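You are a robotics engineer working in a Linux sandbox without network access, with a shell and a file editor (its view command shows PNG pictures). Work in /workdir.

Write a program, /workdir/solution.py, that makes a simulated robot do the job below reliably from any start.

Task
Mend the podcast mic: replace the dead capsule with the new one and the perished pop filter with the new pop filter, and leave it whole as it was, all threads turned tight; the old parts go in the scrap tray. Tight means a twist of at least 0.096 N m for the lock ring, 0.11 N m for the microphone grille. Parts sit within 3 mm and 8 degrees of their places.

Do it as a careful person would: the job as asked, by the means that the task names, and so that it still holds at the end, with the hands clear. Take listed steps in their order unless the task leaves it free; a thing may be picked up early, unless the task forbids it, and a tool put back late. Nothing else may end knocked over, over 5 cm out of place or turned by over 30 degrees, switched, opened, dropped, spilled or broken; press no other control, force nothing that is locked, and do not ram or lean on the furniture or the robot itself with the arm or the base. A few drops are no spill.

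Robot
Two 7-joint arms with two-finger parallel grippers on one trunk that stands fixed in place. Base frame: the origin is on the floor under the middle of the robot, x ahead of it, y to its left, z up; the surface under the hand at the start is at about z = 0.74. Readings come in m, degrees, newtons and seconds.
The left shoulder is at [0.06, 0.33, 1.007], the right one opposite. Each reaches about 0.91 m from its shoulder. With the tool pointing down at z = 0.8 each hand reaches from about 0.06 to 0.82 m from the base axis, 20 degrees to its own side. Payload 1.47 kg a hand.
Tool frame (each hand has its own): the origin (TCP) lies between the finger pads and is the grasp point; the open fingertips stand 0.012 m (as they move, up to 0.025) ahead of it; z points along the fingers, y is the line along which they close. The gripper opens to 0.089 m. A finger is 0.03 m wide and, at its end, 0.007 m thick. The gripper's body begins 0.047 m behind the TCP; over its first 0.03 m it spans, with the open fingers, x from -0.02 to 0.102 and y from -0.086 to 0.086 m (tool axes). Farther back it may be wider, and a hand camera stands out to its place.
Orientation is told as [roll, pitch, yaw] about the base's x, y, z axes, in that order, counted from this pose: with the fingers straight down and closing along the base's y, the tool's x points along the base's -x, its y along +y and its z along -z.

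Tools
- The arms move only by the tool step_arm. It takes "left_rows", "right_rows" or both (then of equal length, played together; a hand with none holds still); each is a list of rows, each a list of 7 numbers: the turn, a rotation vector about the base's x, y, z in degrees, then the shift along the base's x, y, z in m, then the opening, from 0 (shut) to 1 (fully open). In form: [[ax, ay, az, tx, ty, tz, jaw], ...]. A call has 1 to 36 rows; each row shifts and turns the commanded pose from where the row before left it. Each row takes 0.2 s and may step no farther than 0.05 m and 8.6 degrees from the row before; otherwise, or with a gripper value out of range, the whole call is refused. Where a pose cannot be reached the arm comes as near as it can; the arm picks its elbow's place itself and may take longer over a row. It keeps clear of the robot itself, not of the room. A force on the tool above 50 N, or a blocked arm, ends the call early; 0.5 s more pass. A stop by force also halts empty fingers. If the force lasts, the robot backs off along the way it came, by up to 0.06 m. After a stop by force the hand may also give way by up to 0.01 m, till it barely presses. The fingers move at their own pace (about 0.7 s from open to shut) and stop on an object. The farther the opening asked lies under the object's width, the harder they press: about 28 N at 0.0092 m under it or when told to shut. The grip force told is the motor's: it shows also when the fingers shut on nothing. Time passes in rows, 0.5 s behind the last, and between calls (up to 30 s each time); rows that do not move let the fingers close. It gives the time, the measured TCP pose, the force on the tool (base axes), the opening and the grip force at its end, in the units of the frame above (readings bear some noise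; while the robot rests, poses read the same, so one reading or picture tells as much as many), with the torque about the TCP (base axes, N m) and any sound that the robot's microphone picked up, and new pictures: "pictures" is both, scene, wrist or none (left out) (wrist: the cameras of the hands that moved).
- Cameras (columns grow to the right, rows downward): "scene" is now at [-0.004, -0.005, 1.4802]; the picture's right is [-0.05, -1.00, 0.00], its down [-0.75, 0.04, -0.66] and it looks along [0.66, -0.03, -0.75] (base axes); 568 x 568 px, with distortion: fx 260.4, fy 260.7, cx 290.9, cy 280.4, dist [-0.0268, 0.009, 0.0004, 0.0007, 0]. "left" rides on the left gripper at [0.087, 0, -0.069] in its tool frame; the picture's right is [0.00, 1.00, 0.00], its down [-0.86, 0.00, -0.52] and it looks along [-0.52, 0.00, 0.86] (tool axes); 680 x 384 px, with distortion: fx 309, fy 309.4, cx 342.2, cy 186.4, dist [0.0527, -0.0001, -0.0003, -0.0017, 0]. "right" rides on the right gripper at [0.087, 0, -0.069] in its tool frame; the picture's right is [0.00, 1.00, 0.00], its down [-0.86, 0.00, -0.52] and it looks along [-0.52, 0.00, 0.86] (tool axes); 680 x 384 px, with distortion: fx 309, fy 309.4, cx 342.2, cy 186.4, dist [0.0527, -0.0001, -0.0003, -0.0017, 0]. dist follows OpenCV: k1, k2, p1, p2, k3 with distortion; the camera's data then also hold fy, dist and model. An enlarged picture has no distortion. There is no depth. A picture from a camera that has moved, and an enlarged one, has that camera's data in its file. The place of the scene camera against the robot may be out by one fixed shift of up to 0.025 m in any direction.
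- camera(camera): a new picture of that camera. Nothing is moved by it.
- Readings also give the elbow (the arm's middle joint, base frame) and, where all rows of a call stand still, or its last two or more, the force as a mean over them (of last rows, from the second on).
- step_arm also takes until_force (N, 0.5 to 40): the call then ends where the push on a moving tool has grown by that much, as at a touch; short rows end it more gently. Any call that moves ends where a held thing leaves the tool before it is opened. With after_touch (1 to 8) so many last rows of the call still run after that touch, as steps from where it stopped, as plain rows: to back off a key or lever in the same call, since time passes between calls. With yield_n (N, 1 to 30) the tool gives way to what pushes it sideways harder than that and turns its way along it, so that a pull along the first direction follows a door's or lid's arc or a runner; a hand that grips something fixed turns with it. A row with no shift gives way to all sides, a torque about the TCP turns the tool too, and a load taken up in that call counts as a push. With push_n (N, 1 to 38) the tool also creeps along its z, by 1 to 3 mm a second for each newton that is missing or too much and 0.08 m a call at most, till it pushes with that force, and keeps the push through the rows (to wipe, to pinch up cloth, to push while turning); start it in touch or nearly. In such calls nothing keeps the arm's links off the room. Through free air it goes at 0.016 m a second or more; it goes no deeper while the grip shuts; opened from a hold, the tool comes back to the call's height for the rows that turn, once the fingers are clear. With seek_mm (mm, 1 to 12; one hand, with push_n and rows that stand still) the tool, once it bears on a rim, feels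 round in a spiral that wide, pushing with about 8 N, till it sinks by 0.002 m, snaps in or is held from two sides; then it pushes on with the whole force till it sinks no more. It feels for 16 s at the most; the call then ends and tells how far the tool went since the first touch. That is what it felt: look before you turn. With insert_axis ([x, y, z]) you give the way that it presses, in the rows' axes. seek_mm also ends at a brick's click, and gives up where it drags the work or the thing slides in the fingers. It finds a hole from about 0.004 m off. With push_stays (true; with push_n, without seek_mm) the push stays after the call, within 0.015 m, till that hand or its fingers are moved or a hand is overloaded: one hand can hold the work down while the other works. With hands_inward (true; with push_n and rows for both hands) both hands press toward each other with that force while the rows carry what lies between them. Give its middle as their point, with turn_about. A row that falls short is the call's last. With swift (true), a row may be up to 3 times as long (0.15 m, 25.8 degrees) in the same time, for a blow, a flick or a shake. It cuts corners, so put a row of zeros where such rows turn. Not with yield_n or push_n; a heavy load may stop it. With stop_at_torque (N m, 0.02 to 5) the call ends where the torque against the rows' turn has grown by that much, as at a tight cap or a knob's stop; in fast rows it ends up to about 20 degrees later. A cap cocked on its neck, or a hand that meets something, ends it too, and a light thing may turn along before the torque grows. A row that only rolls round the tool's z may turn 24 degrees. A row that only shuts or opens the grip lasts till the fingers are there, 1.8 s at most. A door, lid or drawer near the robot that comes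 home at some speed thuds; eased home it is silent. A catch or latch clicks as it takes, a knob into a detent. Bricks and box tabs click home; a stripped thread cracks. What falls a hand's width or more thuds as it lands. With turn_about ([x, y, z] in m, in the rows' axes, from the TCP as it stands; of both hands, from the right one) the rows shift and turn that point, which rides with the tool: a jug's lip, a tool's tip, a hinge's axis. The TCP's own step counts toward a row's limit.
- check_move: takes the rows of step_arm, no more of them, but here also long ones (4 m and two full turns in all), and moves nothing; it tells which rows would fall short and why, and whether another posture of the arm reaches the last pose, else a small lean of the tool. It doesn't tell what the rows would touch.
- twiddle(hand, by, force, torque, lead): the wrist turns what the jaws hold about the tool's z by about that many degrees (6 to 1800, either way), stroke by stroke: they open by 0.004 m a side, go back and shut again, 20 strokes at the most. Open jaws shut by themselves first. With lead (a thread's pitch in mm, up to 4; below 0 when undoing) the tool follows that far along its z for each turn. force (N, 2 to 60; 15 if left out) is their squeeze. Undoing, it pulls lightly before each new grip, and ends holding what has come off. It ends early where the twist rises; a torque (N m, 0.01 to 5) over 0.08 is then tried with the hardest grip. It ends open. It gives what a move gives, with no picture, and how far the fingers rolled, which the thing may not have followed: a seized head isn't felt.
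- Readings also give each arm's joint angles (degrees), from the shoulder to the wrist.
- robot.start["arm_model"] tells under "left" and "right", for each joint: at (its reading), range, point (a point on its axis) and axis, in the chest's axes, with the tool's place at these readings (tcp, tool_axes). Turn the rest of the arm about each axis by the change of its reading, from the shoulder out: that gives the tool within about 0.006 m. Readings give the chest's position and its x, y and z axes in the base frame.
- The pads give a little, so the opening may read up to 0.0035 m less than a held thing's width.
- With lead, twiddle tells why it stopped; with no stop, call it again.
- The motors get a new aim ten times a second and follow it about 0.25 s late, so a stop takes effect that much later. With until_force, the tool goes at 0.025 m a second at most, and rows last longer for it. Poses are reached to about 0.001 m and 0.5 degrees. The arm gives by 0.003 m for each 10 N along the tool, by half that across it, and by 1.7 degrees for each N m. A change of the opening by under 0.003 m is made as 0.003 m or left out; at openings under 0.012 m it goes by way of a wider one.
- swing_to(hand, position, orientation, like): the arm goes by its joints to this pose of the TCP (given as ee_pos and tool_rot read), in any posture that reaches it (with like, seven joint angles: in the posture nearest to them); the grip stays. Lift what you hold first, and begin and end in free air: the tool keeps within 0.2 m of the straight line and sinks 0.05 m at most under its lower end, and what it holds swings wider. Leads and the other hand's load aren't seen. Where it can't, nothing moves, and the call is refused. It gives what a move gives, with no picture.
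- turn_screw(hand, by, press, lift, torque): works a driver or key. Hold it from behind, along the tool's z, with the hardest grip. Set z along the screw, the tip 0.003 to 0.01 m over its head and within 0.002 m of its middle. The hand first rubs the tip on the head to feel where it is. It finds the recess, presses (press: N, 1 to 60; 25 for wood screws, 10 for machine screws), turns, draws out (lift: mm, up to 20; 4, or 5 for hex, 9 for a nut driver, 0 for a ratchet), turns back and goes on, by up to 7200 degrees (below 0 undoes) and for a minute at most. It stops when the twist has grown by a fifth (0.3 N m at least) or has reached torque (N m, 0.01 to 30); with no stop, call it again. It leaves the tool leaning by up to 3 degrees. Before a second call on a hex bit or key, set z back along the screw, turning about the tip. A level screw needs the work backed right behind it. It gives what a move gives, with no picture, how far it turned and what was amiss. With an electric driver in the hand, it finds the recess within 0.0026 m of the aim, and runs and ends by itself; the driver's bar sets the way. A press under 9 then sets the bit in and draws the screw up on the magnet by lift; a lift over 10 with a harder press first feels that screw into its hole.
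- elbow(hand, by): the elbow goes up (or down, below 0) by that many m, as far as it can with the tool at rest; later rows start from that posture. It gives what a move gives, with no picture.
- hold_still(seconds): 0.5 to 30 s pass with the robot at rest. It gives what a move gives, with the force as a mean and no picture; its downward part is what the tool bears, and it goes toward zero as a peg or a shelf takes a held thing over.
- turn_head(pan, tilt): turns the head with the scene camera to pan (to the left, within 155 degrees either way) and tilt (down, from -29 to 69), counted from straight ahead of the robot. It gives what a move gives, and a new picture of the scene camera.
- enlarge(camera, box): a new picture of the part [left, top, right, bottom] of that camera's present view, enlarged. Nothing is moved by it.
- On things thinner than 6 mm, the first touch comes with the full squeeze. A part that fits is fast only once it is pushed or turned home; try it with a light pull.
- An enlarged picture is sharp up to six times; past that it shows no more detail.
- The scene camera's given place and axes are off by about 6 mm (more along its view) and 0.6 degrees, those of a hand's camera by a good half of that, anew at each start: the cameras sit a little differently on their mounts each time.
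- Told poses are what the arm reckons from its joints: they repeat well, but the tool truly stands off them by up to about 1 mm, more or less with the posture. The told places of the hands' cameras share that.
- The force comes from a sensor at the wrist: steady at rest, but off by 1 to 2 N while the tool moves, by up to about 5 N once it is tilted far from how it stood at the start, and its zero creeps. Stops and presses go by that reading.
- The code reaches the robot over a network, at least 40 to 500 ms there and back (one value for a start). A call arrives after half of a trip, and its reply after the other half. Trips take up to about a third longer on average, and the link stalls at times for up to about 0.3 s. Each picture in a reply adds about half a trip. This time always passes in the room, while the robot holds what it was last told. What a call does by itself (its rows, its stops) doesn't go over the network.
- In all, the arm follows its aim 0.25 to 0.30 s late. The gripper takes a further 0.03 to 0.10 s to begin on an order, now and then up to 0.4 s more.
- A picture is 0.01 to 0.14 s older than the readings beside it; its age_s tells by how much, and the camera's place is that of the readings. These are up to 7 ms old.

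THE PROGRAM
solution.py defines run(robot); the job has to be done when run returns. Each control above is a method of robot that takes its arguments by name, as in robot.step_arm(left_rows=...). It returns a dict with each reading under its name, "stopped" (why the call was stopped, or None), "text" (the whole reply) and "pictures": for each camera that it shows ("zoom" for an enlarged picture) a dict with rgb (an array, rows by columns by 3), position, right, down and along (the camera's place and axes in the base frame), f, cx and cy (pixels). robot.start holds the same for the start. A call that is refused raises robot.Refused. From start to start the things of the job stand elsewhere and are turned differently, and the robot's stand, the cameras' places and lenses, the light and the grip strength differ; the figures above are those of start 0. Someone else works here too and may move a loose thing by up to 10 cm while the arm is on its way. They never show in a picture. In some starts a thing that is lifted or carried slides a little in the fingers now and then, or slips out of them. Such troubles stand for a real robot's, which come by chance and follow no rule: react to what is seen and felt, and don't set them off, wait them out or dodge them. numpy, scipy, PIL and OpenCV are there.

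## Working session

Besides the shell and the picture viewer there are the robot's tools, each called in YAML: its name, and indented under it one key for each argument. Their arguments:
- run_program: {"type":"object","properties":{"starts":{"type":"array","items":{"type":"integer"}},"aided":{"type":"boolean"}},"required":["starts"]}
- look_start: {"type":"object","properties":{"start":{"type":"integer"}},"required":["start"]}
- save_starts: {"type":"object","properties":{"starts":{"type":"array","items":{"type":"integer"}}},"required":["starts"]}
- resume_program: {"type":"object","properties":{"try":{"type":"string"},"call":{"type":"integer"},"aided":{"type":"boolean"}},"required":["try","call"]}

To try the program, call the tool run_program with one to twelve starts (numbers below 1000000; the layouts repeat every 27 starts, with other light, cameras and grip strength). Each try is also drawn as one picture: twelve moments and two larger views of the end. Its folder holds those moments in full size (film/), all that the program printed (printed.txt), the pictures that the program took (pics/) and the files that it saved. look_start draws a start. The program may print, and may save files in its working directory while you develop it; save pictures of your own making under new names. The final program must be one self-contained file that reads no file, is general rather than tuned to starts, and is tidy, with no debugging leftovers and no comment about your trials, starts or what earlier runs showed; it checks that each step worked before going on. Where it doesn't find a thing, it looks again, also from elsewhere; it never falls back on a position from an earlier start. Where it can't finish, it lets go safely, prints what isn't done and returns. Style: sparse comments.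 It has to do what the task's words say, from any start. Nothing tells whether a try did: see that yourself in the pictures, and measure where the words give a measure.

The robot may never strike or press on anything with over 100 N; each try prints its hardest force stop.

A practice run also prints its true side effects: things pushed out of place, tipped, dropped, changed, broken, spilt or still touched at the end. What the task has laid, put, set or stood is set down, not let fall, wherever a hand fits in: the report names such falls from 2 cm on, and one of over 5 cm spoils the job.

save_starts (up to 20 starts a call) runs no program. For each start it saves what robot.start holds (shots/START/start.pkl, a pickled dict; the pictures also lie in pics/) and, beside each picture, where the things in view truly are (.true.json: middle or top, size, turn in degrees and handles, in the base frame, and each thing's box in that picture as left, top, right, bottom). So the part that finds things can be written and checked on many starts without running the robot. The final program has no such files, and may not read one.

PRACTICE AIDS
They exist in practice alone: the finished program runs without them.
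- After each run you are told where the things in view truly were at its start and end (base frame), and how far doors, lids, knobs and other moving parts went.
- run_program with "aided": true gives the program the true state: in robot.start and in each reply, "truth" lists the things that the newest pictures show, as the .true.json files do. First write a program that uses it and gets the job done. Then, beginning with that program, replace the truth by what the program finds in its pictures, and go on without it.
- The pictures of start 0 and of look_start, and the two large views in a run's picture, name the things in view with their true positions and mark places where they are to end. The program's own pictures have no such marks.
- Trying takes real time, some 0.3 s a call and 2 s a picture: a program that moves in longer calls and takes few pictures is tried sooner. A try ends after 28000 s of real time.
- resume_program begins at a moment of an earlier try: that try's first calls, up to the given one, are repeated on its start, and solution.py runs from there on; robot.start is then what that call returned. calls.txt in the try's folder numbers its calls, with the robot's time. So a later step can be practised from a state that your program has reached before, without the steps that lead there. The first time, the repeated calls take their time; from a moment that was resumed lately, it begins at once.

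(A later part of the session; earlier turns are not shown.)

```bash
cd /workdir/dev; cat p4_job.py
```

```text
class Job:
    def __init__(self, robot):
        self.left, self.right = self.hands = [Hand(robot, side) for side in SHOULDER]
        self.parts = parts()
        (self.foam, self.grille, self.old_filter, self.cap, self.lock, self.damper,
         self.old_capsule, self.new_capsule, self.new_filter) = self.parts
        self.stack = list(self.parts[6::-1])
        self.mic = self.tray = self.worker = None
        self.free = np.zeros(GRID.shape[:2], bool)

    # What stands where

    def on_mic(self, part):
        return Body(part.shape, at(self.mic, part.seat))

    def mic_bodies(self, but=None):
        frame = [Body(shape, at(self.mic, z)) for shape, z in ((STAND, TABLE), (NECK, TABLE), (HEAD, 0.826))]
        return frame + [self.on_mic(part) for part in self.stack if part is not but]

    def bodies(self, but=None):
        return self.mic_bodies(but) + [part.body for part in self.parts if part.body and part is not but]

    def in_view(self, hand, but=None):
        return self.bodies(but) + ([hand.carried] if hand.load not in (None, but) else [])

    def note_table(self, hand, view):
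        """Bring the map of the bare mat and the tray's place up to date."""
        hiding = self.in_view(hand)
        colours = view.sample(grid_at(TABLE), hiding) - hand.mat
        self.free = np.where(np.isnan(colours[..., 0]), self.free, is_mat(colours))
        self.tray = tray_in(view, hand.mat, hiding) or self.tray

    def survey(self):
        views = {hand: [] for hand in self.hands}
        for hand in self.hands:
            hand.opening = FULL_OPENING
            if hand.aim[2] < 0.99:
                hand.go(hand.within_reach(at(hand.aim, 1.0)))
            for y in (0.14, 0.38):
                hand.go([0.40, hand.sign * y, 1.03], yaw=0, lean=0, settle=1)
                views[hand].append(hand.look())
            hand.mat, hand.resting = mat_colour(views[hand]), True
        seen = [(view, hand.mat) for hand in self.hands for view in views[hand]]
        found = [spot for view, mat in seen for spot in spots(view, mat, self.foam, 0.875)]
        score, self.mic = max(found, key=lambda spot: spot[0], default=(0, None))
        if score < 0.25:
            raise Trouble("the mic is not in view")
        hiding = self.mic_bodies() + [self.on_mic(self.foam).shifted(0.015 * heading(a)) for a in range(0, 360, 90)]
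        trays = [tray_in(view, mat, hiding) for view, mat in seen]
        self.tray = min(filter(None, trays), key=lambda tray: tray[0], default=None)
        self.free = np.any([is_mat(view.sample(grid_at(TABLE), hiding) - mat) for view, mat in seen], 0)

    def calibrate(self, hand):
        """Seen from three sides, the mic gives its own place and how the camera sits on the hand."""
        views, hand.correction = [], np.zeros(6)
        for turn in (0, 90, 180):
            self.travel(hand, hand.within_reach(at(self.mic, 0.955)), hand.yaw_at(self.mic, turn))
            views.append(hand.zoom(at(self.mic, 0.80), 0.1))
        feet = [view.locate(self.on_mic(self.foam), np.eye(3), 0.02, count=2)[0].foot for view in views]
        ways = np.vstack([np.hstack([LEVEL.T, -view.tool]) for view in views])
        rough = np.linalg.lstsq(ways, np.concatenate(feet - UP * self.foam.seat), rcond=None)[0]
        bodies = [Body(STAND, at(rough, TABLE)), Body(FOAM, at(rough, self.foam.seat))]
        hand.correction, bodies, share = calibrate(views, bodies, np.r_[rough[2:], 0, 0, 0])
        if share < 0.6 or norm((bodies[0].foot - bodies[1].foot)[:2]) > 0.002:
            raise Trouble("the mic is not where it was seen")
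        self.mic = bodies[0].foot[:2]

    def get_ready(self):
        self.survey()
        spare = {hand: hand.spare_reach(at(self.mic, 0.95)) for hand in self.hands}
        self.worker = self.right if spare[self.right] > min(0.04, spare[self.left]) else self.left
        for hand in sorted(self.hands, key=lambda hand: hand is self.worker):
            self.calibrate(hand)

    # Getting about

    def safe_height(self, hand):
        return max(body.foot[2] + body.shape.height for body in self.mic_bodies()) + 0.012 + hand.hang

    def travel(self, hand, goal, yaw, lean=0.0):
        """Go up, over the mic and down to the goal, the other hand being out of the way."""
        for other in self.hands:
            if other is not hand:
                self.rest(other)
        self.fly(hand, goal, yaw, lean)

    def fly(self, hand, goal, yaw, lean=0.0):
        hand.resting = False
        if norm((goal - hand.aim)[:2]) > 0.02 or abs(yaw - hand.yaw) > 10 or lean != hand.lean:
            z = self.safe_height(hand)
            if hand.aim[2] < z - 0.003:
                hand.go(hand.within_reach(at(hand.aim, z), hand.yaw, hand.lean))
            if abs(yaw - hand.yaw) > 80 and not hand.lean and norm(goal - hand.aim) > 0.003:
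                hand.go(yaw=yaw + np.clip(hand.azimuth(hand.aim) - hand.azimuth(goal), -60, 60))
            hand.raise_elbow()
            if goal[2] < z - 0.003:
                hand.go(hand.within_reach(at(goal, z), yaw, lean), yaw=yaw, lean=lean)
        hand.go(goal, yaw=yaw, lean=lean, settle=1)

    def rest(self, hand):
        if not hand.resting:
            self.fly(hand, np.array([0.40, hand.sign * 0.38, 1.03]), hand.sign * 15)
            hand.resting = True

    def go_over_mic(self):
        """Bring the working hand over the mic, and see exactly where that stands now."""
        hand = self.worker
        for _ in range(4):
            self.travel(hand, at(self.mic, max(0.925, self.safe_height(hand))), hand.yaw_at(self.mic))
            stand, *others = self.in_view(hand)
            found, quality = hand.zoom(stand.middle, 0.085).locate(stand, LEVEL, 0.006, others, count=1)
            if quality < 0.6:
                found, quality = hand.look().locate(stand, LEVEL, 0.11, count=6)
                self.mic = found.foot[:2] if quality > 0.2 else self.mic
                continue
            shift = found.foot[:2] - self.mic
            self.mic = self.mic + shift * (1 if norm(shift) > 0.0006 else 0.4)
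            if norm(shift) < 0.004:
                return
        raise Trouble("the mic is not in view")

    def way_in(self, hand, part, foot, leans=(0.0,)):
        """The TCP, yaw and lean with which the hand gets at a part standing there, clear of all else."""
        others, points, ways = self.bodies(part), gripper_points(part.wide), []
        for lean in leans:
            for turn in range(-10, 310, 20):
                yaw = hand.yaw_at(foot, turn)
                tcp = foot + part.hold * UP - 0.02 * np.sin(np.radians(lean)) * heading(yaw)
                if hand.spare_reach(tcp + 0.05 * UP, yaw, lean) > -0.003:
                    room = min(body.distance(tcp + points @ tool_axes(yaw, lean).T) for body in others)
                    ways.append((min(room, 0.01) - 2e-5 * abs(turn - 10) - 3e-4 * lean, room, tcp, yaw, lean))
        _, room, *way = max(ways, key=lambda way: way[0], default=(0, 0))
        return way if room > 0.002 else None

    def vacant(self, part, hands):
        """A bare place on the mat near the mic that these hands reach."""
        room = ndimage.distance_transform_edt(self.free) * GRID_STEP
        distance = np.linalg.norm(GRID - self.mic, axis=-1)
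        patches, _ = ndimage.label(room > 0.01)
        fits = np.isin(patches, patches[distance < 0.11]) & (room > part.shape.radius + 0.015) & (distance > 0.105)
        cost = distance + np.maximum(0, GRID[..., 0] - self.mic[0])
        cost += 6 * np.maximum(0, 0.14 - distance) + 4 * np.maximum(0, part.shape.radius + 0.035 - room)
        for other in self.parts:
            if other.body and other is not part:
                apart = np.linalg.norm(GRID - other.body.middle[:2], axis=-1) - other.shape.radius - part.shape.radius
                fits &= apart > 0.02
                cost += 5 * np.maximum(0, 0.05 - apart)
        for hand in hands:
            fits &= hand.spare_reach(grid_at(0.85)) > 0.01
        if not fits.any():
            raise Trouble(f"there is no room for the {part.name}")
        return GRID[fits][cost[fits].argmin()]

    # Parts on the table

    def looks_like(self, hand, view, part, body):
        colours = view.colours_of(body, self.in_view(hand, part)) - hand.mat
        return len(colours) > 5 and norm(np.median(colours, 0)[:2] - part.colour[:2]) < 0.15 + 0.45 * norm(part.colour[:2])

    def sight(self, hand, part, reach=0.012):
        """Look closely where a part is thought to stand; tells whether it does, and notes its exact place."""
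        view = hand.zoom(part.body.middle, max(part.shape.radius, part.shape.height / 2) + reach + 0.008)
        others = self.in_view(hand, part)
        body, quality = view.locate(part.body, LEVEL, reach, others)
        ring = np.array([body.foot + (part.shape.radius + 0.005) * heading(a) for a in range(0, 360, 15)])
        around = view.sample(ring, [body]) - hand.mat
        level = BOARD if np.sum(around[:, 0] > 0.2) > np.sum(around[:, 0] <= 0.2) else TABLE
        if abs(level - body.foot[2]) > 0.003:
            ray = body.middle - view.eye
            body, quality = view.fit(body.shifted(ray * (level - body.foot[2]) / ray[2]), LEVEL, others=others)
        if quality < 0.6 or not self.looks_like(hand, view, part, body):
            return False
        part.body = body
        return True

    def find(self, hand, part):
        """Search for a part that is not where it was last seen: from here, then from all over the table."""
        last, part.body = part.body, None
        lookouts = [self.mic + offset for offset in ((-0.08, -0.25), (-0.12, 0), (-0.08, 0.25), (0.03, -0.12))]
        for lookout in [None] * bool(last) + lookouts:
            if lookout is not None:
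                hand = self.left if lookout[1] > 0.1 else self.right if lookout[1] < -0.1 else hand
                self.travel(hand, hand.within_reach(at(lookout, 1.0)), hand.yaw_at(lookout))
            found = spots(hand.look(), hand.mat, part, TABLE + part.shape.height / 2, self.in_view(hand))
            if last:
                found.sort(key=lambda spot: norm(spot[1] - last.foot[:2]) - spot[0])
            for _, xy in found[:3]:
                part.body = Body(part.shape, at(xy, TABLE))
                if self.sight(hand, part, 0.015):
                    return
                part.body = None
        raise Trouble(f"the {part.name} is not in view")

    def close_on(self, hand, part, squeeze):
        hand.jaws(squeeze)
        if not part.width - 0.0045 < hand.gap < part.width + 0.004:
            raise Trouble(f"the fingers did not get hold of the {part.name}")

    def pick(self, hand, part):
        """Take a part from the table; tells whether this hand could get at it."""
        if part.body is None:
            self.find(hand, part)
        for _ in range(4):
            way = self.way_in(hand, part, part.body.foot, (0.0, 10.0, 20.0))
            if way is None:
                return False
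            tcp, yaw, lean = way
            hand.opening = part.wide
            self.travel(hand, tcp + 0.05 * UP, yaw, lean)
            expected = part.body.foot
            if not self.sight(hand, part):
                self.find(hand, part)
            if norm(part.body.foot - expected) < 0.012:
                break
        else:
            raise Trouble(f"the {part.name} does not stay put")
        tcp = tcp + part.body.foot - expected
        hand.go(at(tcp, max(tcp[2] + 0.012, part.body.foot[2] + part.shape.height + 0.03)))
        expected = part.body.foot
        if hand.lower(tcp[2], 5) and hand.position[2] > tcp[2] + 0.003 or not self.sight(hand, part, 0.004):
            raise Trouble(f"the fingers are not round the {part.name}")
        if norm((tcp + part.body.foot - expected - hand.position)[:2]) > 0.0012:
            hand.go(tcp + part.body.foot - expected)
        nested = part is self.old_filter and self.cap.body is None and self.cap not in self.stack
        self.close_on(hand, part, self.new_filter.squeeze if nested else part.squeeze)
        across = hand.axes[:, 1]
        stood, part.body = part.body, None
        hand.take(part, stood.shifted(across * ((hand.position - stood.foot) @ across)))
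        hand.go(hand.aim + 0.02 * UP, step=0.007)
        if nested:
            hand.jaws(part.squeeze)
            hand.go(hand.aim + 0.03 * UP, settle=1)
            self.cap.body = Body(CAP, stood.foot)
            if not self.sight(hand, self.cap, 0.008):
                self.cap.body = None
                raise Trouble("the resonator cap did not come out of the old pop filter")
        return True

    def inspect(self, hand):
        """See that the hand still has its part, and how far that has slid down; tells whether it hangs true."""
        part, reach = hand.load, 0.007 + hand.load.shape.height / 6
        expected = hand.carried.shifted(-reach / 2 * UP)
        view = hand.zoom(expected.middle, part.shape.height / 2 + 0.03)
        body, quality = view.locate(expected, [UP], reach, tilts=[hand.axes[:, 1]])
        seen = quality > 0.25 and self.looks_like(hand, view, part, body)
        if not seen if part.soft else hand.gap < part.width - 0.004:
            self.lose(hand)
        if not seen:
            return False
        slid = body.middle[2] - hand.carried.middle[2]
        if abs(slid) > 0.0012:
            hand.take(part, hand.carried.shifted(slid * UP))
        return body.tilt < 5

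    def lose(self, hand):
        part, hand.load = hand.load, None
        part.body = Body(part.shape, at(hand.slipped_at, TABLE))
        raise Trouble(f"the {part.name} slipped out of the fingers")

    def set_down(self, hand, place):
        """Stand the part in the hand where place() says, after a look at that spot."""
        part, xy = hand.load, place()
        for _ in range(4):
            way = self.way_in(hand, part, xy, (hand.lean,))
            if way is None:
                raise Trouble(f"there is no room for the {part.name}")
            tcp, yaw, lean = way
            self.travel(hand, hand.within_reach(at(tcp, self.safe_height(hand)), yaw, lean), yaw, lean)
            self.note_table(hand, hand.look())
            xy, planned = place(), xy
            if norm(xy - planned) < 0.015:
                break
        self.inspect(hand)
        tcp = at(tcp + xy - planned, xy[2] + hand.hang)
        hand.go(tcp + 0.015 * UP)
        hand.lower(tcp[2] - (0.004 if part.soft else 0.008), 3)
        if hand.position[2] > tcp[2] + 0.012:
            raise Trouble(f"something is in the way of the {part.name}")
        part.body, hand.load = Body(part.shape, at(hand.carried.middle, xy[2])), None
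        hand.jaws(part.wide - 0.004)
        hand.go(at(hand.aim, xy[2] + part.hold + 0.05), settle=1)
        if not self.sight(hand, part, 0.006):
            self.find(hand, part)

    def park(self, hand, takers):
        part = hand.load
        self.set_down(hand, lambda: at(self.vacant(part, [hand, *takers]), TABLE))

    def fetch(self, hand, part):
        """Get a part into this hand; one that it cannot get at upright is first brought nearer."""
        for _ in range(3):
            if hand.load is part:
                return
            if part.body is None:
                self.find(hand, part)
            direct = self.way_in(hand, part, part.body.foot)
            for taker in [hand] if direct else sorted(self.hands, key=lambda h: -h.spare_reach(part.body.foot)):
                if self.pick(taker, part):
                    if taker is not hand or taker.lean:
                        self.park(taker, [hand])
                    break
        if hand.load is not part:
            raise Trouble(f"the {part.name} is out of reach")

    def place_in_tray(self, part):
        """A spot on the tray's floor, beside what is in it already."""
        _, middle, long_side = self.tray
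        sides = np.array([long_side, [-long_side[1], long_side[0]]])
        room = (TRAY_SIZE / 2 - np.abs((GRID - middle) @ sides.T)).min(-1)
        cost = np.abs(np.linalg.norm(GRID - middle, axis=-1) - 0.02) + 3 * np.maximum(0, 0.05 - room)
        cost += 5 * np.maximum(0, 0.005 - self.left.spare_reach(grid_at(0.84)))
        for other in (self.old_capsule, self.old_filter):
            if other.body:
                cost += 8 * np.maximum(0, 0.048 - np.linalg.norm(GRID - other.body.middle[:2], axis=-1))
        cost += 0.05 * (GRID - middle) @ long_side
        return at(GRID.reshape(-1, 2)[cost.argmin()], TRAY_FLOOR)

    def in_tray(self, part):
        _, middle, long_side = self.tray
        offset = part.body.middle[:2] - middle
        return np.all(np.abs([offset @ long_side, offset @ [-long_side[1], long_side[0]]]) < TRAY_SIZE / 2 - 0.012)

    def scrap(self, part):
        if self.tray is None:
            self.rest(self.left)
            self.note_table(self.left, self.left.look())
        if self.tray is None:
            raise Trouble("the scrap tray is not in view")
        self.fetch(self.left, part)
        self.set_down(self.left, lambda: self.place_in_tray(part))
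        if not self.in_tray(part):
            raise Trouble(f"the {part.name} is not in the tray")

    # Work on the mic

    def seen_on_mic(self, part):
        """How far above its seat the part sits on the mic, or None if it is not there."""
        hand, body = self.worker, self.on_mic(part)
        view = hand.zoom(body.middle, max(0.035, 0.7 * part.shape.height))
        found, quality = view.locate(body.shifted(0.003 * UP), [UP], 0.008, self.in_view(hand, part))
        if quality < 0.5 or not self.looks_like(hand, view, part, found):
            return None
        return found.foot[2] - part.seat

    def stroke_ends(self):
        return sorted(self.worker.yaw_at(self.mic, turn) for turn in (0, 305))

    def regrip(self, part, yaw):
        hand = self.worker
        hand.jaws(part.width + 0.011)
        hand.go(at(self.mic, hand.aim[2]), yaw=yaw)
        self.close_on(hand, part, part.squeeze)

    def twist(self, part, degrees, **options):
        hand = self.worker
        return hand.move(at(self.mic, hand.aim[2] + part.pitch * degrees / 360), yaw=hand.yaw + degrees, **options)

    def unscrew(self, part):
        hand, (first, last) = self.worker, self.stroke_ends()
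        for stroke in range(7):
            self.regrip(part, first)
            self.twist(part, last - first)
            if stroke >= 3 and not hand.move(hand.aim + 0.006 * UP, step=0.003, until_force=5):
                return
        raise Trouble(f"the {part.name} does not come off its thread")

    def screw(self, part):
        """Run the thread down in strokes, then tighten by feel."""
        hand, (last, first), turned = self.worker, self.stroke_ends(), 0.0
        self.regrip(part, first)
        idle, seated = hand.read("moment")[2], False
        while not seated:
            if turned > 1900:
                raise Trouble(f"the {part.name} does not take its thread")
            if hand.yaw - last < 10:
                self.regrip(part, first)
            before, fast = hand.yaw, turned < 950
            degrees = min(hand.yaw - last, 960 - turned if fast else 240)
            seated = self.twist(part, -degrees, roll=23.5 if fast else 8, stop_at_torque=0.25 if fast else 0.13)
            turned += before - hand.yaw
        if hand.yaw - last < 35:
            self.regrip(part, hand.yaw + 60)
        for _ in range(12):
            hand.move(yaw=hand.yaw - 3, settle=1)
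            if hand.read("moment")[2] - idle > 0.24:
                return turned
        raise Trouble(f"the {part.name} is not tight")

    def pull_off(self, part):
        hand = self.worker
        hand.opening = part.wide
        self.go_over_mic()
        if hand.lower(part.seat + part.hold, 6, self.mic):
            raise Trouble(f"something is in the way of the {part.name}")
        if part.pitch:
            self.unscrew(part)
        else:
            self.close_on(hand, part, part.squeeze)
        self.stack.remove(part)
        hand.take(part, Body(part.shape, hand.position - part.hold * UP))
        hand.go(at(hand.aim, self.safe_height(hand) + 0.005), step=0.007, settle=1)
        self.inspect(hand)
        if part is self.old_filter and hand.gap > 0.0318:  # the cap, pinched inside, comes along
            self.stack.remove(self.cap)

    def take_off(self, part):
        if part in self.stack:
            self.pull_off(part)
        if self.worker.load and not (part is self.old_capsule and self.worker is self.left):
            self.park(self.worker, self.hands if part in (self.old_filter, self.old_capsule) else [])

    def insert(self, part):
        """Lower the part in the hand onto its seat, or onto the start of its thread."""
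        hand = self.worker
        goal = at(self.mic, part.seat + 2.9 * part.pitch) + hand.position - hand.carried.foot
        hand.go(at(goal, hand.aim[2]))
        for _ in range(4):
            hand.lower(goal[2] - 0.002, 3 if part is self.new_filter else 6)
            if hand.position[2] - goal[2] < (0.008 if part is self.foam else 0.0015):
                return
            hand.play([hand.row()] * 2, push_n=5, seek_mm=2.5)
            hand.restart()
        raise Trouble(f"the {part.name} does not go onto the mic")

    def press_home(self, part):
        hand = self.worker
        hand.jaws(0.0)
        hand.lower(part.seat + part.shape.height + fingertip(0) - 0.001, 6, self.mic)
        hand.go(at(self.mic, self.safe_height(hand) + 0.01))
        hand.jaws(part.wide, settle=1)

    def put_on(self, part):
        hand = self.worker
        if part in self.stack:
            self.take_off(part)
        self.fetch(hand, part)
        self.go_over_mic()
        if not self.inspect(hand):
            raise Trouble(f"the {part.name} has shifted in the fingers")
        self.insert(part)
        self.stack.append(part)
        hand.load = None
        if part.pitch:
            self.screw(part)
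        hand.jaws(part.wide)
        hand.go(at(self.mic, self.safe_height(hand) + 0.01), settle=1)
        high = self.seen_on_mic(part)
        if part is self.foam and high is not None and high > 0.0012:
            self.press_home(part)
            high = self.seen_on_mic(part)
        if high is None or abs(high) > 0.002:
            raise Trouble(f"the {part.name} does not sit right")

    # The whole job

    def recover(self):
        """Get both hands empty and clear after a step that went wrong."""
        for hand in self.hands:
            if hand.resting or self.worker is None:
                continue
            hand.restart()
            try:
                if hand.load:
                    self.inspect(hand)
                    hand.go(hand.within_reach(at(hand.aim, self.safe_height(hand)), hand.yaw, hand.lean), step=0.01)
                    self.park(hand, self.hands)
            except Trouble as trouble:
                print(f"Trouble: {trouble}")
            if not hand.load:
                hand.jaws(min(FULL_OPENING, hand.gap + 0.012))
                hand.move(hand.within_reach(at(hand.aim, self.safe_height(hand)), hand.yaw, hand.lean), step=0.015)

    def attempt(self, step, *arguments):
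        for tries_left in range(5, -1, -1):
            try:
                return step(*arguments)
            except Trouble as trouble:
                print(f"Trouble: {trouble}")
                self.recover()
                if not tries_left:
                    raise

    def steps(self):
        off = self.parts[:7]
        on = self.new_capsule, self.damper, self.lock, self.cap, self.new_filter, self.grille, self.foam
        return ([("find the mic", self.get_ready)]
                + [(f"take off the {part.name}", self.take_off, part) for part in off]
                + [(f"scrap the {part.name}", self.scrap, part) for part in (self.old_capsule, self.old_filter)]
                + [(f"fit the {part.name}", self.put_on, part) for part in on])


def run(robot):
    job = Job(robot)
    steps = job.steps()
    try:
        while steps:
            job.attempt(*steps[0][1:])
            steps.pop(0)
        print("The mic is mended.")
    except Trouble:
        print("Not done: " + "; ".join(step[0] for step in steps))
    for hand in job.hands:
        job.rest(hand)
```

```bash
cd /workdir; cat dev/debug.py dev/debug2.py; cat dev/off.py dev/lg.sh dev/mk2.sh dev/dsheet.py dev/ed.py; ls runs | tail -5; ls
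```

```text
# ---- debug layer ----
import pickle as _pickle, sys as _sys, time as _time, traceback as _tb, builtins as _b
class Spy:
    def __init__(s, robot):
        s.r = robot; s.start = robot.start; s.Refused = robot.Refused; s.truth = {}; s.now = {}; s.data = []; s.n = 0
        s.log = open('log.txt', 'w'); s.t = 0; s.last = robot.start; s.up('start', {}, robot.start); s.cpu = _time.process_time()
    def note(s, *a):
        s.log.write('# ' + ' '.join(str(np.round(x, 4).tolist()) if isinstance(x, (np.ndarray, float)) else str(x) for x in a) + '\n'); s.log.flush()
    def where(s):
        f = _sys._getframe(2); names = []
        while f:
            if f.f_code.co_name not in ('<lambda>', 'call', 'run', '_run', '<module>', 'play', 'up') and 'solution' in f.f_code.co_filename: names.append(f.f_code.co_name)
            f = f.f_back
        return '<'.join(names[:6])
    def up(s, name, k, r):
        t = r.get('truth')
        if t is not None:
            s.now = {x['name']: x for x in (t['things'] if isinstance(t, dict) else t)}; s.truth.update(s.now)
        s.t = r.get('t', s.t); s.last = {**s.last, **{a: b for a, b in r.items() if a != 'pictures'}}
        side = 'left' if 'left_rows' in k or k.get('hand') == 'left' or k.get('camera') == 'left' else 'right'
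        d = ''
        for key, v in k.items():
            if key.endswith('_rows'):
                a = np.array(v); d += ' n%d turn%s shift%s jaw%.4f' % (len(a), np.round(a[:, :3].sum(0), 1).tolist(), np.round(a[:, 3:6].sum(0) * 1000, 1).tolist(), a[-1, 6] * 0.089)
            elif key not in ('hand', 'camera'): d += ' %s=%s' % (key, v)
        L = s.last; g = lambda n: L.get(side + '_' + n)
        line = '%d %.1f %s %s%s' % (s.n, s.t, name, side[0].upper(), d)
        if name not in ('camera', 'enlarge'):
            line += ' -> p%s r%s F%s M%s gap%s g%s j%s' % (g('ee_pos'), g('tool_rot'), g('ft_force'), g('moment'), g('finger_gap'), g('gripper_force'), [round(x) for x in g('joint angles')])
        if r.get('stopped'): line += ' STOP ' + str(r['stopped'])
        extra = {a: r[a] for a in r if a not in s.start and 'joints allow' not in a and 'mean' not in a and not any(w in a for w in ('taken', 'times'))}
        if extra and name != 'start': line += ' EXTRA ' + str(extra)
        for cam, p in (r.get('pictures') or {}).items():
            line += ' pic%d' % len(s.data)
            s.data.append(dict(tag=s.where() + ' ' + cam, pic=p, truth=dict(s.now), all=dict(s.truth), side=side, pos=np.array(g('ee_pos')), rot=np.array(g('tool_rot')), gap=g('finger_gap'), t=s.t, call=s.n))
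        s.log.write(line.replace(', ', ',') + ' @' + s.where() + '\n'); s.log.flush(); s.n += 1
        return r
    def __getattr__(s, n):
        def call(**k): return s.up(n, k, getattr(s.r, n)(**k))
        return call
    def save(s):
        for d in s.data:
            d['pic'] = {**d['pic'], 'rgb': cv2.imencode('.png', d['pic']['rgb'])[1]}
        _pickle.dump(s.data, open('data.pkl', 'wb'))
_view = Hand.view
def _hview(self, picture):
    self.robot.data[-1].update(mount=self.mount, correction=self.correction.copy(), mat=getattr(self, 'mat', None)); return _view(self, picture)
Hand.view = _hview
_run = run
def run(robot):
    global SPY
    SPY = Spy(robot)
    try:
        _run(SPY)
    except Exception:
        print(_tb.format_exc()[-1500:]); SPY.note(_tb.format_exc())
    print('t %.0f calls %d cpu %.0f' % (SPY.t, SPY.n, _time.process_time() - SPY.cpu)); SPY.save()

_TN = {'grille': 'microphone grille'}
def _truth(part):
    t = SPY.now.get(_TN.get(part.name, part.name))
    return t
def _wrap(cls, name, after):
    f = getattr(cls, name)
    def g(self, *a, **k):
        try: r = f(self, *a, **k)
        except Trouble as e:
            SPY.note('!!', name, 'raised', e); raise
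        try: after(self, r, *a, **k)
        except Exception as e: SPY.note('debug error', name, repr(e))
        return r
    setattr(cls, name, g)
_Q = []
def _loc(self, r, body, *a, **k): _Q.append('q%.2f d%s t%.1f' % (r[1], np.round((r[0].foot - body.foot) * 1000, 1).tolist(), r[0].tilt))
_wrap(View, 'locate', _loc)
def _ll(self, r, hand, view, part, body):
    c = view.colours_of(body, self.in_view(hand, part)) - hand.mat
    _Q.append('col%s n%d %s' % (np.round(np.median(c, 0).astype(float), 2).tolist() if len(c) else None, len(c), r))
_wrap(Job, 'looks_like', _ll)
def _q():
    s = ' | '.join(_Q); _Q.clear(); return s
def _err(part, body):
    t = _truth(part)
    if t is None or body is None: return 'truth? ' + ('unseen' if t is None else str((t['centre'], t['tilt'])))
    return 'err%s tilt%s' % (np.round((body.middle - t['centre']) * 1000, 1).tolist(), t['tilt'])
_wrap(Job, 'sight', lambda s, r, hand, part, *a: SPY.note('SIGHT', part.name, r, part.body.foot, _err(part, part.body), _q()))
_wrap(Job, 'inspect', lambda s, r, hand: SPY.note('INSPECT', hand.load.name, r, 'held', np.round(hand.held.foot * 1000, 1), _err(hand.load, hand.carried), _q()))
_wrap(Job, 'seen_on_mic', lambda s, r, part: SPY.note('ONMIC', part.name, r, _err(part, s.on_mic(part)), _q()))
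def _mic(s):
    t = SPY.now.get('podcast mic'); return 'true %s yaw %s' % (t['centre'], t['yaw']) if t else ''
_wrap(Job, 'go_over_mic', lambda s, r: SPY.note('MIC', s.mic, _mic(s), _q()))
_wrap(Job, 'calibrate', lambda s, r, hand: SPY.note('CALIB', hand.side, hand.correction * 1000, s.mic, _mic(s), _q()))
_wrap(Job, 'survey', lambda s, r: SPY.note('SURVEY mic', s.mic, 'tray', *(s.tray or [None]), *[h.mat.astype(float) for h in s.hands]))
_wrap(Job, 'screw', lambda s, r, part: SPY.note('SCREW', part.name, r))
def _park(s, r, hand, *a):
    SPY.data.append(dict(tag='map', pic=dict(rgb=np.dstack([s.free * np.uint8(200)] * 3)), call=SPY.n))
_wrap(Job, 'park', _park)
_cal = calibrate
def calibrate(*a, **k):
    r = _cal(*a, **k); _Q.append('share %.2f apart %s' % (r[2], np.round((r[1][0].foot - r[1][1].foot)[:2] * 1000, 1))); return r
_att = Job.attempt
def _attempt(self, step, *a):
    SPY.note('==== STEP', step.__name__, *[p.name for p in a], 't', SPY.t, 'call', SPY.n); return _att(self, step, *a)
Job.attempt = _attempt
"""offline helpers"""
import sys,os,json,glob; sys.path.insert(0,'/workdir/dev')
from load import load
from PIL import Image
for f in ('p1_base','p2_vision','shapes'):
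    if os.path.exists(f'/workdir/dev/{f}.py'): exec(compile(open(f'/workdir/dev/{f}.py').read(),f,'exec'))
np.set_printoptions(precision=2,suppress=True,linewidth=170)
CAMERA=np.array([0.087,0,-0.069]); CAMERA_AXES=np.array([[0.0,1.0,0.0],[-0.855,0.0,-0.5186],[-0.5186,0.0,0.855]])
def view(d,c=None):
    c=d.get('correction',np.zeros(6)) if c is None else c
    r=d['rot']; return View(d['pic'],d['pos'],tool_axes(r[2],-r[1],r[0]),d['gap'],d.get('mount',(CAMERA,CAMERA_AXES.T)),c)
def draw(v,bodies,others=(),gain=1.6,up=1,crop=None,text=''):
    im=np.clip(v.rgb*gain,0,255).astype(np.uint8)
    if up!=1: im=cv2.resize(im,None,fx=up,fy=up,interpolation=cv2.INTER_CUBIC)
    for b in bodies:
        P,N=v.edges(b,[o for o in list(bodies)+list(others) if o is not b])
        for u in v.project(P): cv2.circle(im,tuple(((u+.5)*up*8-4).round().astype(int)),8,(255,0,255),-1,cv2.LINE_AA,3)
    if crop is not None:
        c=(v.project(bodies[0].middle)*up).astype(int); h=int(crop*v.scale(bodies[0].middle)*up)
        im=cv2.resize(cv2.getRectSubPix(im,(2*h,2*h),(float(c[0]),float(c[1]))),(440,440),interpolation=cv2.INTER_AREA)
    cv2.putText(im,text,(3,14),0,0.45,(255,255,0),1)
    return im
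def sheet(ims,cols=3,name='a',w=None):
    if w: ims=[cv2.resize(i,(w,int(i.shape[0]*w/i.shape[1])),interpolation=cv2.INTER_AREA) for i in ims]
    h=max(i.shape[0] for i in ims); w=max(i.shape[1] for i in ims)
    W=np.zeros((h*((len(ims)+cols-1)//cols),w*min(cols,len(ims)),3),np.uint8)
    for k,i in enumerate(ims): W[h*(k//cols):h*(k//cols)+i.shape[0],w*(k%cols):w*(k%cols)+i.shape[1]]=i
    Image.fromarray(W).save(f'/workdir/pics/{name}.png')
XY=np.eye(3)[:2]
def rough(views,m):
    A=[];b=[]
    for v in views:
        v.correct(np.zeros(6)); f=v.search(Body(FOAM,at(m,0.846)),np.eye(3),0.02); f,q=v.fit(f,np.eye(3))
        A.append(np.hstack([np.eye(3)[:,:2],-v.tool])); b.append(f.foot-UP*0.846)
    p=np.linalg.lstsq(np.vstack(A),np.concatenate(b),rcond=None)[0]
    return p[:2],np.r_[p[2:],0,0,0]
def stats(v,b,others=()):
    P,N,T,W=v.match(b,others,0.0015); e=v.misfit(P,N,T)*1000
    L=(P-b.foot)@b.axes; out=np.sign(((v.project(P+0.001*(L*[1,1,0]/np.hypot(L[:,0],L[:,1])[:,None])@b.axes.T)-v.project(P))*N).sum(1))
    eye=(v.eye-b.foot)@b.axes; ang=np.abs(wrapped(np.degrees(np.arctan2(L[:,1],L[:,0])-np.arctan2(eye[1],eye[0]))))
    return np.c_[np.hypot(L[:,0],L[:,1])*1000,L[:,2]*1000,ang,-e*out,W]
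def table(S,shape):
    S=np.vstack(S); used=np.zeros(len(S),bool)
    for r,z in shape.corners*1000:
        k=(abs(S[:,0]-r)<0.02)&(abs(S[:,1]-z)<0.02); used|=k
        if k.any(): print('  r%.1f z%.1f'%(r,z),' '.join('%3d:%5.2f(%d w%.1f)'%(a,np.median(S[j,3]),j.sum(),S[j,4].mean()) for a in range(0,180,30) for j in [k&(S[:,2]>=a)&(S[:,2]<a+30.01)] if j.any()))
    k=~used
    if k.any(): print('  sides',' '.join('z%d:%5.2f(%d w%.1f)'%(a,np.median(S[j,3]),j.sum(),S[j,4].mean()) for a in range(0,70,8) for j in [k&(S[:,1]>=a)&(S[:,1]<a+8)] if j.any()))
#!/bin/sh
# lg.sh RUN [from] [to] : compact log lines of calls from..to (with notes)
f=$(ls -d /workdir/runs/$1*/ | tail -1)log.txt
awk -v a=${2:-0} -v b=${3:-99999} '/^[0-9]/{n=$1} n>=a&&n<=b' $f | sed -e 's/step_arm/arm/; s/ turn\[-\?0.0,-\?0.0,-\?0.0\]//; s/ shift\[-\?0.0,-\?0.0,-\?0.0\]//; s/<attempt<_attempt//; s/<g</</g; s/<g</</g; s/<g$//; s/stopped in row/row/' | cut -c1-${W:-260}
#!/bin/sh
# base+vision+shapes+hand + stdin + debug
cd /workdir; (cat dev/p1_base.py dev/p2_vision.py dev/shapes.py dev/p3_hand.py; cat; cat dev/debug.py) > solution.py; python3 -m py_compile solution.py
import sys,pickle,re
from PIL import Image,ImageDraw
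from load import load
D=load(sys.argv[1]); pat=sys.argv[2]
cols=int(sys.argv[3]) if len(sys.argv)>3 else 3; w=int(sys.argv[4]) if len(sys.argv)>4 else 520
S=[(i,d) for i,d in enumerate(D) if re.search(pat,d['tag'])]
ims=[Image.fromarray(d['pic']['rgb']) for i,d in S]
ims=[i.resize((w,int(i.height*w/i.width))) for i in ims]
h=max(i.height for i in ims)
W=Image.new('RGB',(w*min(cols,len(ims)),h*((len(ims)+cols-1)//cols)))
for k,(im,(i,d)) in enumerate(zip(ims,S)):
    ImageDraw.Draw(im).text((4,4),'%d %s'%(i,d['tag']),fill=(255,255,0)); W.paste(im,(w*(k%cols),h*(k//cols)))
W.save('/workdir/pics/a.png'); print(len(S),W.size)
def sub(f, *pairs):
    p='/workdir/dev/'+f; s=open(p).read()
    for a,b in zip(pairs[::2],pairs[1::2]):
        assert s.count(a)==1,(s.count(a),a)
        s=s.replace(a,b)
    open(p,'w').write(s)
033_start5
034_start1
034_start5
035_start1
036_start1
__pycache__
dev
pics
runs
shots
solution.py
start0
```

View /workdir/start0/pics/000_scene.png

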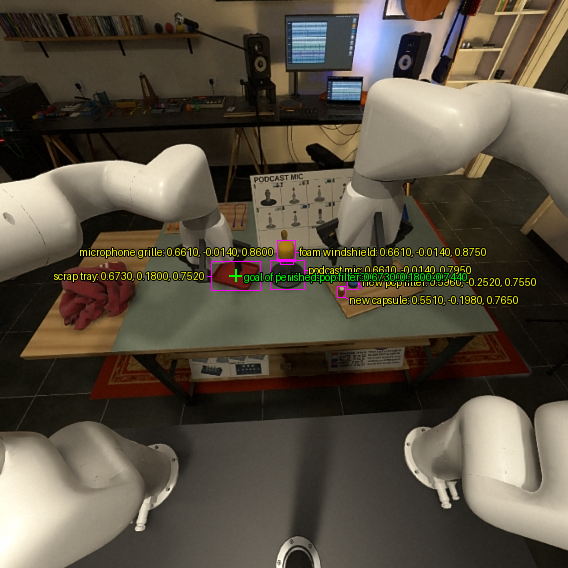

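```bash
cd /workdir; diff <(cat dev/p1_base.py dev/p2_vision.py dev/shapes.py dev/p3_hand.py) solution.py | head -60; W=220 dev/lg.sh 036 | head -50; cat runs/036_start1/printed.txt | tail; ls runs/036_start1
```

```text
630a631,703
> 
> 
> def run(robot):
>     T=robot.truth; h=Hand(robot,'left'); h.opening=0.029; z=h.position[2]; m=h.position[:2]
>     def state(tag):
>         h.zoom(h.position-0.02*UP,0.03); g=lambda n:(T[n]['centre'],T[n]['tilt']) if n in robot.now else None
>         print(tag,'z%.1f'%((h.position[2]-z)*1000),h.read('ft_force'),h.read('moment'),h.gap,h.read('gripper_force'),'fil',g('perished pop filter'),'cap',g('resonator cap'),'mic',g('podcast mic'))
>     state('start')
>     for k in range(1,9):
>         h.move(at(m,z+0.002*k),step=0.002,settle=1); state('up %d'%(2*k))
>         if h.read('ft_force')[2]<-9: break
>     h.move(at(m,z),step=0.002); h.jaws(0.045); state('open'); h.jaws(0.0350); state('light')
>     for k in range(1,4):
>         h.move(at(m,z+0.006*k),step=0.003); state('up %d'%(6*k))
> 
> 
> # ---- debug layer ----
> import pickle as _pickle, sys as _sys, time as _time, traceback as _tb, builtins as _b
> class Spy:
>     def __init__(s, robot):
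>         s.r = robot; s.start = robot.start; s.Refused = robot.Refused; s.truth = {}; s.now = {}; s.data = []; s.n = 0
>         s.log = open('log.txt', 'w'); s.t = 0; s.last = robot.start; s.up('start', {}, robot.start); s.cpu = _time.process_time()
>     def note(s, *a):
>         s.log.write('# ' + ' '.join(str(np.round(x, 4).tolist()) if isinstance(x, (np.ndarray, float)) else str(x) for x in a) + '\n'); s.log.flush()
>     def where(s):
>         f = _sys._getframe(2); names = []
>         while f:
>             if f.f_code.co_name not in ('<lambda>', 'call', 'run', '_run', '<module>', 'play', 'up') and 'solution' in f.f_code.co_filename: names.append(f.f_code.co_name)
>             f = f.f_back
>         return '<'.join(names[:6])
>     def up(s, name, k, r):
>         t = r.get('truth')
>         if t is not None:
>             s.now = {x['name']: x for x in (t['things'] if isinstance(t, dict) else t)}; s.truth.update(s.now)
>         s.t = r.get('t', s.t); s.last = {**s.last, **{a: b for a, b in r.items() if a != 'pictures'}}
>         side = 'left' if 'left_rows' in k or k.get('hand') == 'left' or k.get('camera') == 'left' else 'right'
>         d = ''
>         for key, v in k.items():
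>             if key.endswith('_rows'):
>                 a = np.array(v); d += ' n%d turn%s shift%s jaw%.4f' % (len(a), np.round(a[:, :3].sum(0), 1).tolist(), np.round(a[:, 3:6].sum(0) * 1000, 1).tolist(), a[-1, 6] * 0.089)
>             elif key not in ('hand', 'camera'): d += ' %s=%s' % (key, v)
>         L = s.last; g = lambda n: L.get(side + '_' + n)
>         line = '%d %.1f %s %s%s' % (s.n, s.t, name, side[0].upper(), d)
>         if name not in ('camera', 'enlarge'):
>             line += ' -> p%s r%s F%s M%s gap%s g%s j%s' % (g('ee_pos'), g('tool_rot'), g('ft_force'), g('moment'), g('finger_gap'), g('gripper_force'), [round(x) for x in g('joint angles')])
>         if r.get('stopped'): line += ' STOP ' + str(r['stopped'])
>         extra = {a: r[a] for a in r if a not in s.start and 'joints allow' not in a and 'mean' not in a and not any(w in a for w in ('taken', 'times'))}
>         if extra and name != 'start': line += ' EXTRA ' + str(extra)
>         for cam, p in (r.get('pictures') or {}).items():
>             line += ' pic%d' % len(s.data)
>             s.data.append(dict(tag=s.where() + ' ' + cam, pic=p, truth=dict(s.now), all=dict(s.truth), side=side, pos=np.array(g('ee_pos')), rot=np.array(g('tool_rot')), gap=g('finger_gap'), t=s.t, call=s.n))
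>         s.log.write(line.replace(', ', ',') + ' @' + s.where() + '\n'); s.log.flush(); s.n += 1
>         return r
>     def __getattr__(s, n):
>         def call(**k): return s.up(n, k, getattr(s.r, n)(**k))
>         return call
>     def save(s):
>         for d in s.data:
>             d['pic'] = {**d['pic'], 'rgb': cv2.imencode('.png', d['pic']['rgb'])[1]}
0 143.2 start R -> p[0.4001,-0.3796,1.0294] r[0.1,0.2,-15.1] F[-0.3,0.1,0.1] M[-0.01,-0.04,0.01] gap0.0888 g0.0 j[24,-30,-26,131,-13,76,-161] @__init__
1 143.2 camera L pic0 @__init__
2 143.2 enlarge L box=[206,180,476,333] pic1 @zoom<state
3 145.9 arm L n4 turn[-0.2,0.1,-0.0] shift[0.0,0.0,2.0] jaw0.0290 -> p[0.6194,0.0984,0.8922] r[0.2,-0.1,-7.4] F[1.0,-0.6,-4.4] M[-0.01,-0.05,0.02] gap0.0351 g15.4 j[43,32,-26,88,15,63,-174] @move
4 145.9 enlarge L box=[206,180,476,333] pic2 @zoom<state
5 147.9 arm L n3 shift[0.0,0.0,2.0] jaw0.0290 -> p[0.6193,0.0984,0.8924] r[0.0,0.2,-7.3] F[1.7,-0.9,-9.9] M[-0.07,0.08,0.03] gap0.0349 g15.1 j[43,33,-26,88,15,63,-174] @move
6 147.9 enlarge L box=[207,180,477,333] pic3 @zoom<state
7 149.8 arm L n3 shift[0.0,0.0,-4.0] jaw0.0290 -> p[0.6203,0.0977,0.8948] r[-0.2,0.0,-7.4] F[-0.5,-0.1,3.3] M[0.04,-0.01,0.01] gap0.0332 g10.2 j[42,32,-26,88,15,63,-174] @move
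8 151.1 arm L n1 jaw0.0450 -> p[0.6191,0.0986,0.8927] r[-0.3,-0.1,-7.4] F[0.0,-0.1,0.1] M[0.02,-0.01,0.01] gap0.0456 g0.2 j[43,32,-26,89,15,63,-174] @jaws
9 151.1 enlarge L box=[207,180,477,333] pic4 @zoom<state
10 152.8 arm L n1 jaw0.0350 -> p[0.6191,0.0987,0.8926] r[-0.2,-0.1,-7.4] F[0.1,-0.2,0.0] M[0.03,0.01,0.01] gap0.0349 g0.7 j[43,32,-26,89,15,63,-174] @jaws
11 152.8 enlarge L box=[207,180,477,333] pic5 @zoom<state
12 154.6 arm L n2 shift[0.0,0.0,6.0] jaw0.0350 -> p[0.6194,0.0985,0.8989] r[-0.3,-0.1,-7.4] F[0.0,-0.1,-0.1] M[0.01,0.0,0.01] gap0.0349 g0.3 j[42,32,-26,88,15,64,-174] @move
13 154.6 enlarge L box=[207,180,477,333] pic6 @zoom<state
14 156.4 arm L n2 shift[0.0,0.0,6.0] jaw0.0350 -> p[0.6194,0.0987,0.9042] r[-0.3,-0.1,-7.4] F[-0.3,-0.1,0.1] M[0.02,-0.06,0.01] gap0.0349 g0.6 j[42,32,-26,88,15,64,-174] @move
15 156.4 enlarge L box=[207,180,477,333] pic7 @zoom<state
16 158.1 arm L n2 shift[0.0,0.0,6.0] jaw0.0350 -> p[0.6196,0.0984,0.9105] r[-0.3,-0.1,-7.4] F[-0.2,-0.3,0.0] M[0.05,-0.04,0.01] gap0.0349 g0.5 j[42,31,-26,87,15,65,-174] @move
17 158.1 enlarge L box=[207,180,477,333] pic8 @zoom<state
start z0.0 [-0.7 -0.1  0.6] [ 0.   -0.06  0.05] 0.0344 14.2 fil ([0.619, 0.098, 0.874], 0) cap None mic ([0.619, 0.098, 0.795], 0)
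up 2 z-0.1 [ 1.  -0.6 -4.4] [-0.01 -0.05  0.02] 0.0351 15.4 fil ([0.619, 0.098, 0.874], 0) cap None mic ([0.619, 0.098, 0.795], 0)
up 4 z0.1 [ 1.7 -0.9 -9.9] [-0.07  0.08  0.03] 0.0349 15.1 fil ([0.619, 0.098, 0.875], 1) cap None mic ([0.619, 0.098, 0.795], 0)
open z0.4 [ 0.  -0.1  0.1] [ 0.02 -0.01  0.01] 0.0456 0.2 fil ([0.62, 0.097, 0.874], 0) cap None mic ([0.619, 0.098, 0.795], 0)
light z0.3 [ 0.1 -0.2  0. ] [0.03 0.01 0.01] 0.0349 0.7 fil ([0.619, 0.098, 0.875], 0) cap None mic ([0.619, 0.098, 0.795], 0)
up 6 z6.6 [ 0.  -0.1 -0.1] [0.01 0.   0.01] 0.0349 0.3 fil ([0.62, 0.098, 0.881], 0) cap None mic ([0.619, 0.098, 0.795], 0)
up 12 z11.9 [-0.3 -0.1  0.1] [ 0.02 -0.06  0.01] 0.0349 0.6 fil ([0.62, 0.098, 0.886], 0) cap ([0.62, 0.098, 0.872], 0) mic ([0.619, 0.098, 0.795], 0)
up 18 z18.2 [-0.2 -0.3  0. ] [ 0.05 -0.04  0.01] 0.0349 0.5 fil ([0.62, 0.098, 0.892], 0) cap ([0.62, 0.098, 0.872], 0) mic ([0.619, 0.098, 0.795], 0)
t 158 calls 18 cpu 0
calls.txt
data.pkl
film
film.png
log.txt
pics
printed.txt
solution.py
```

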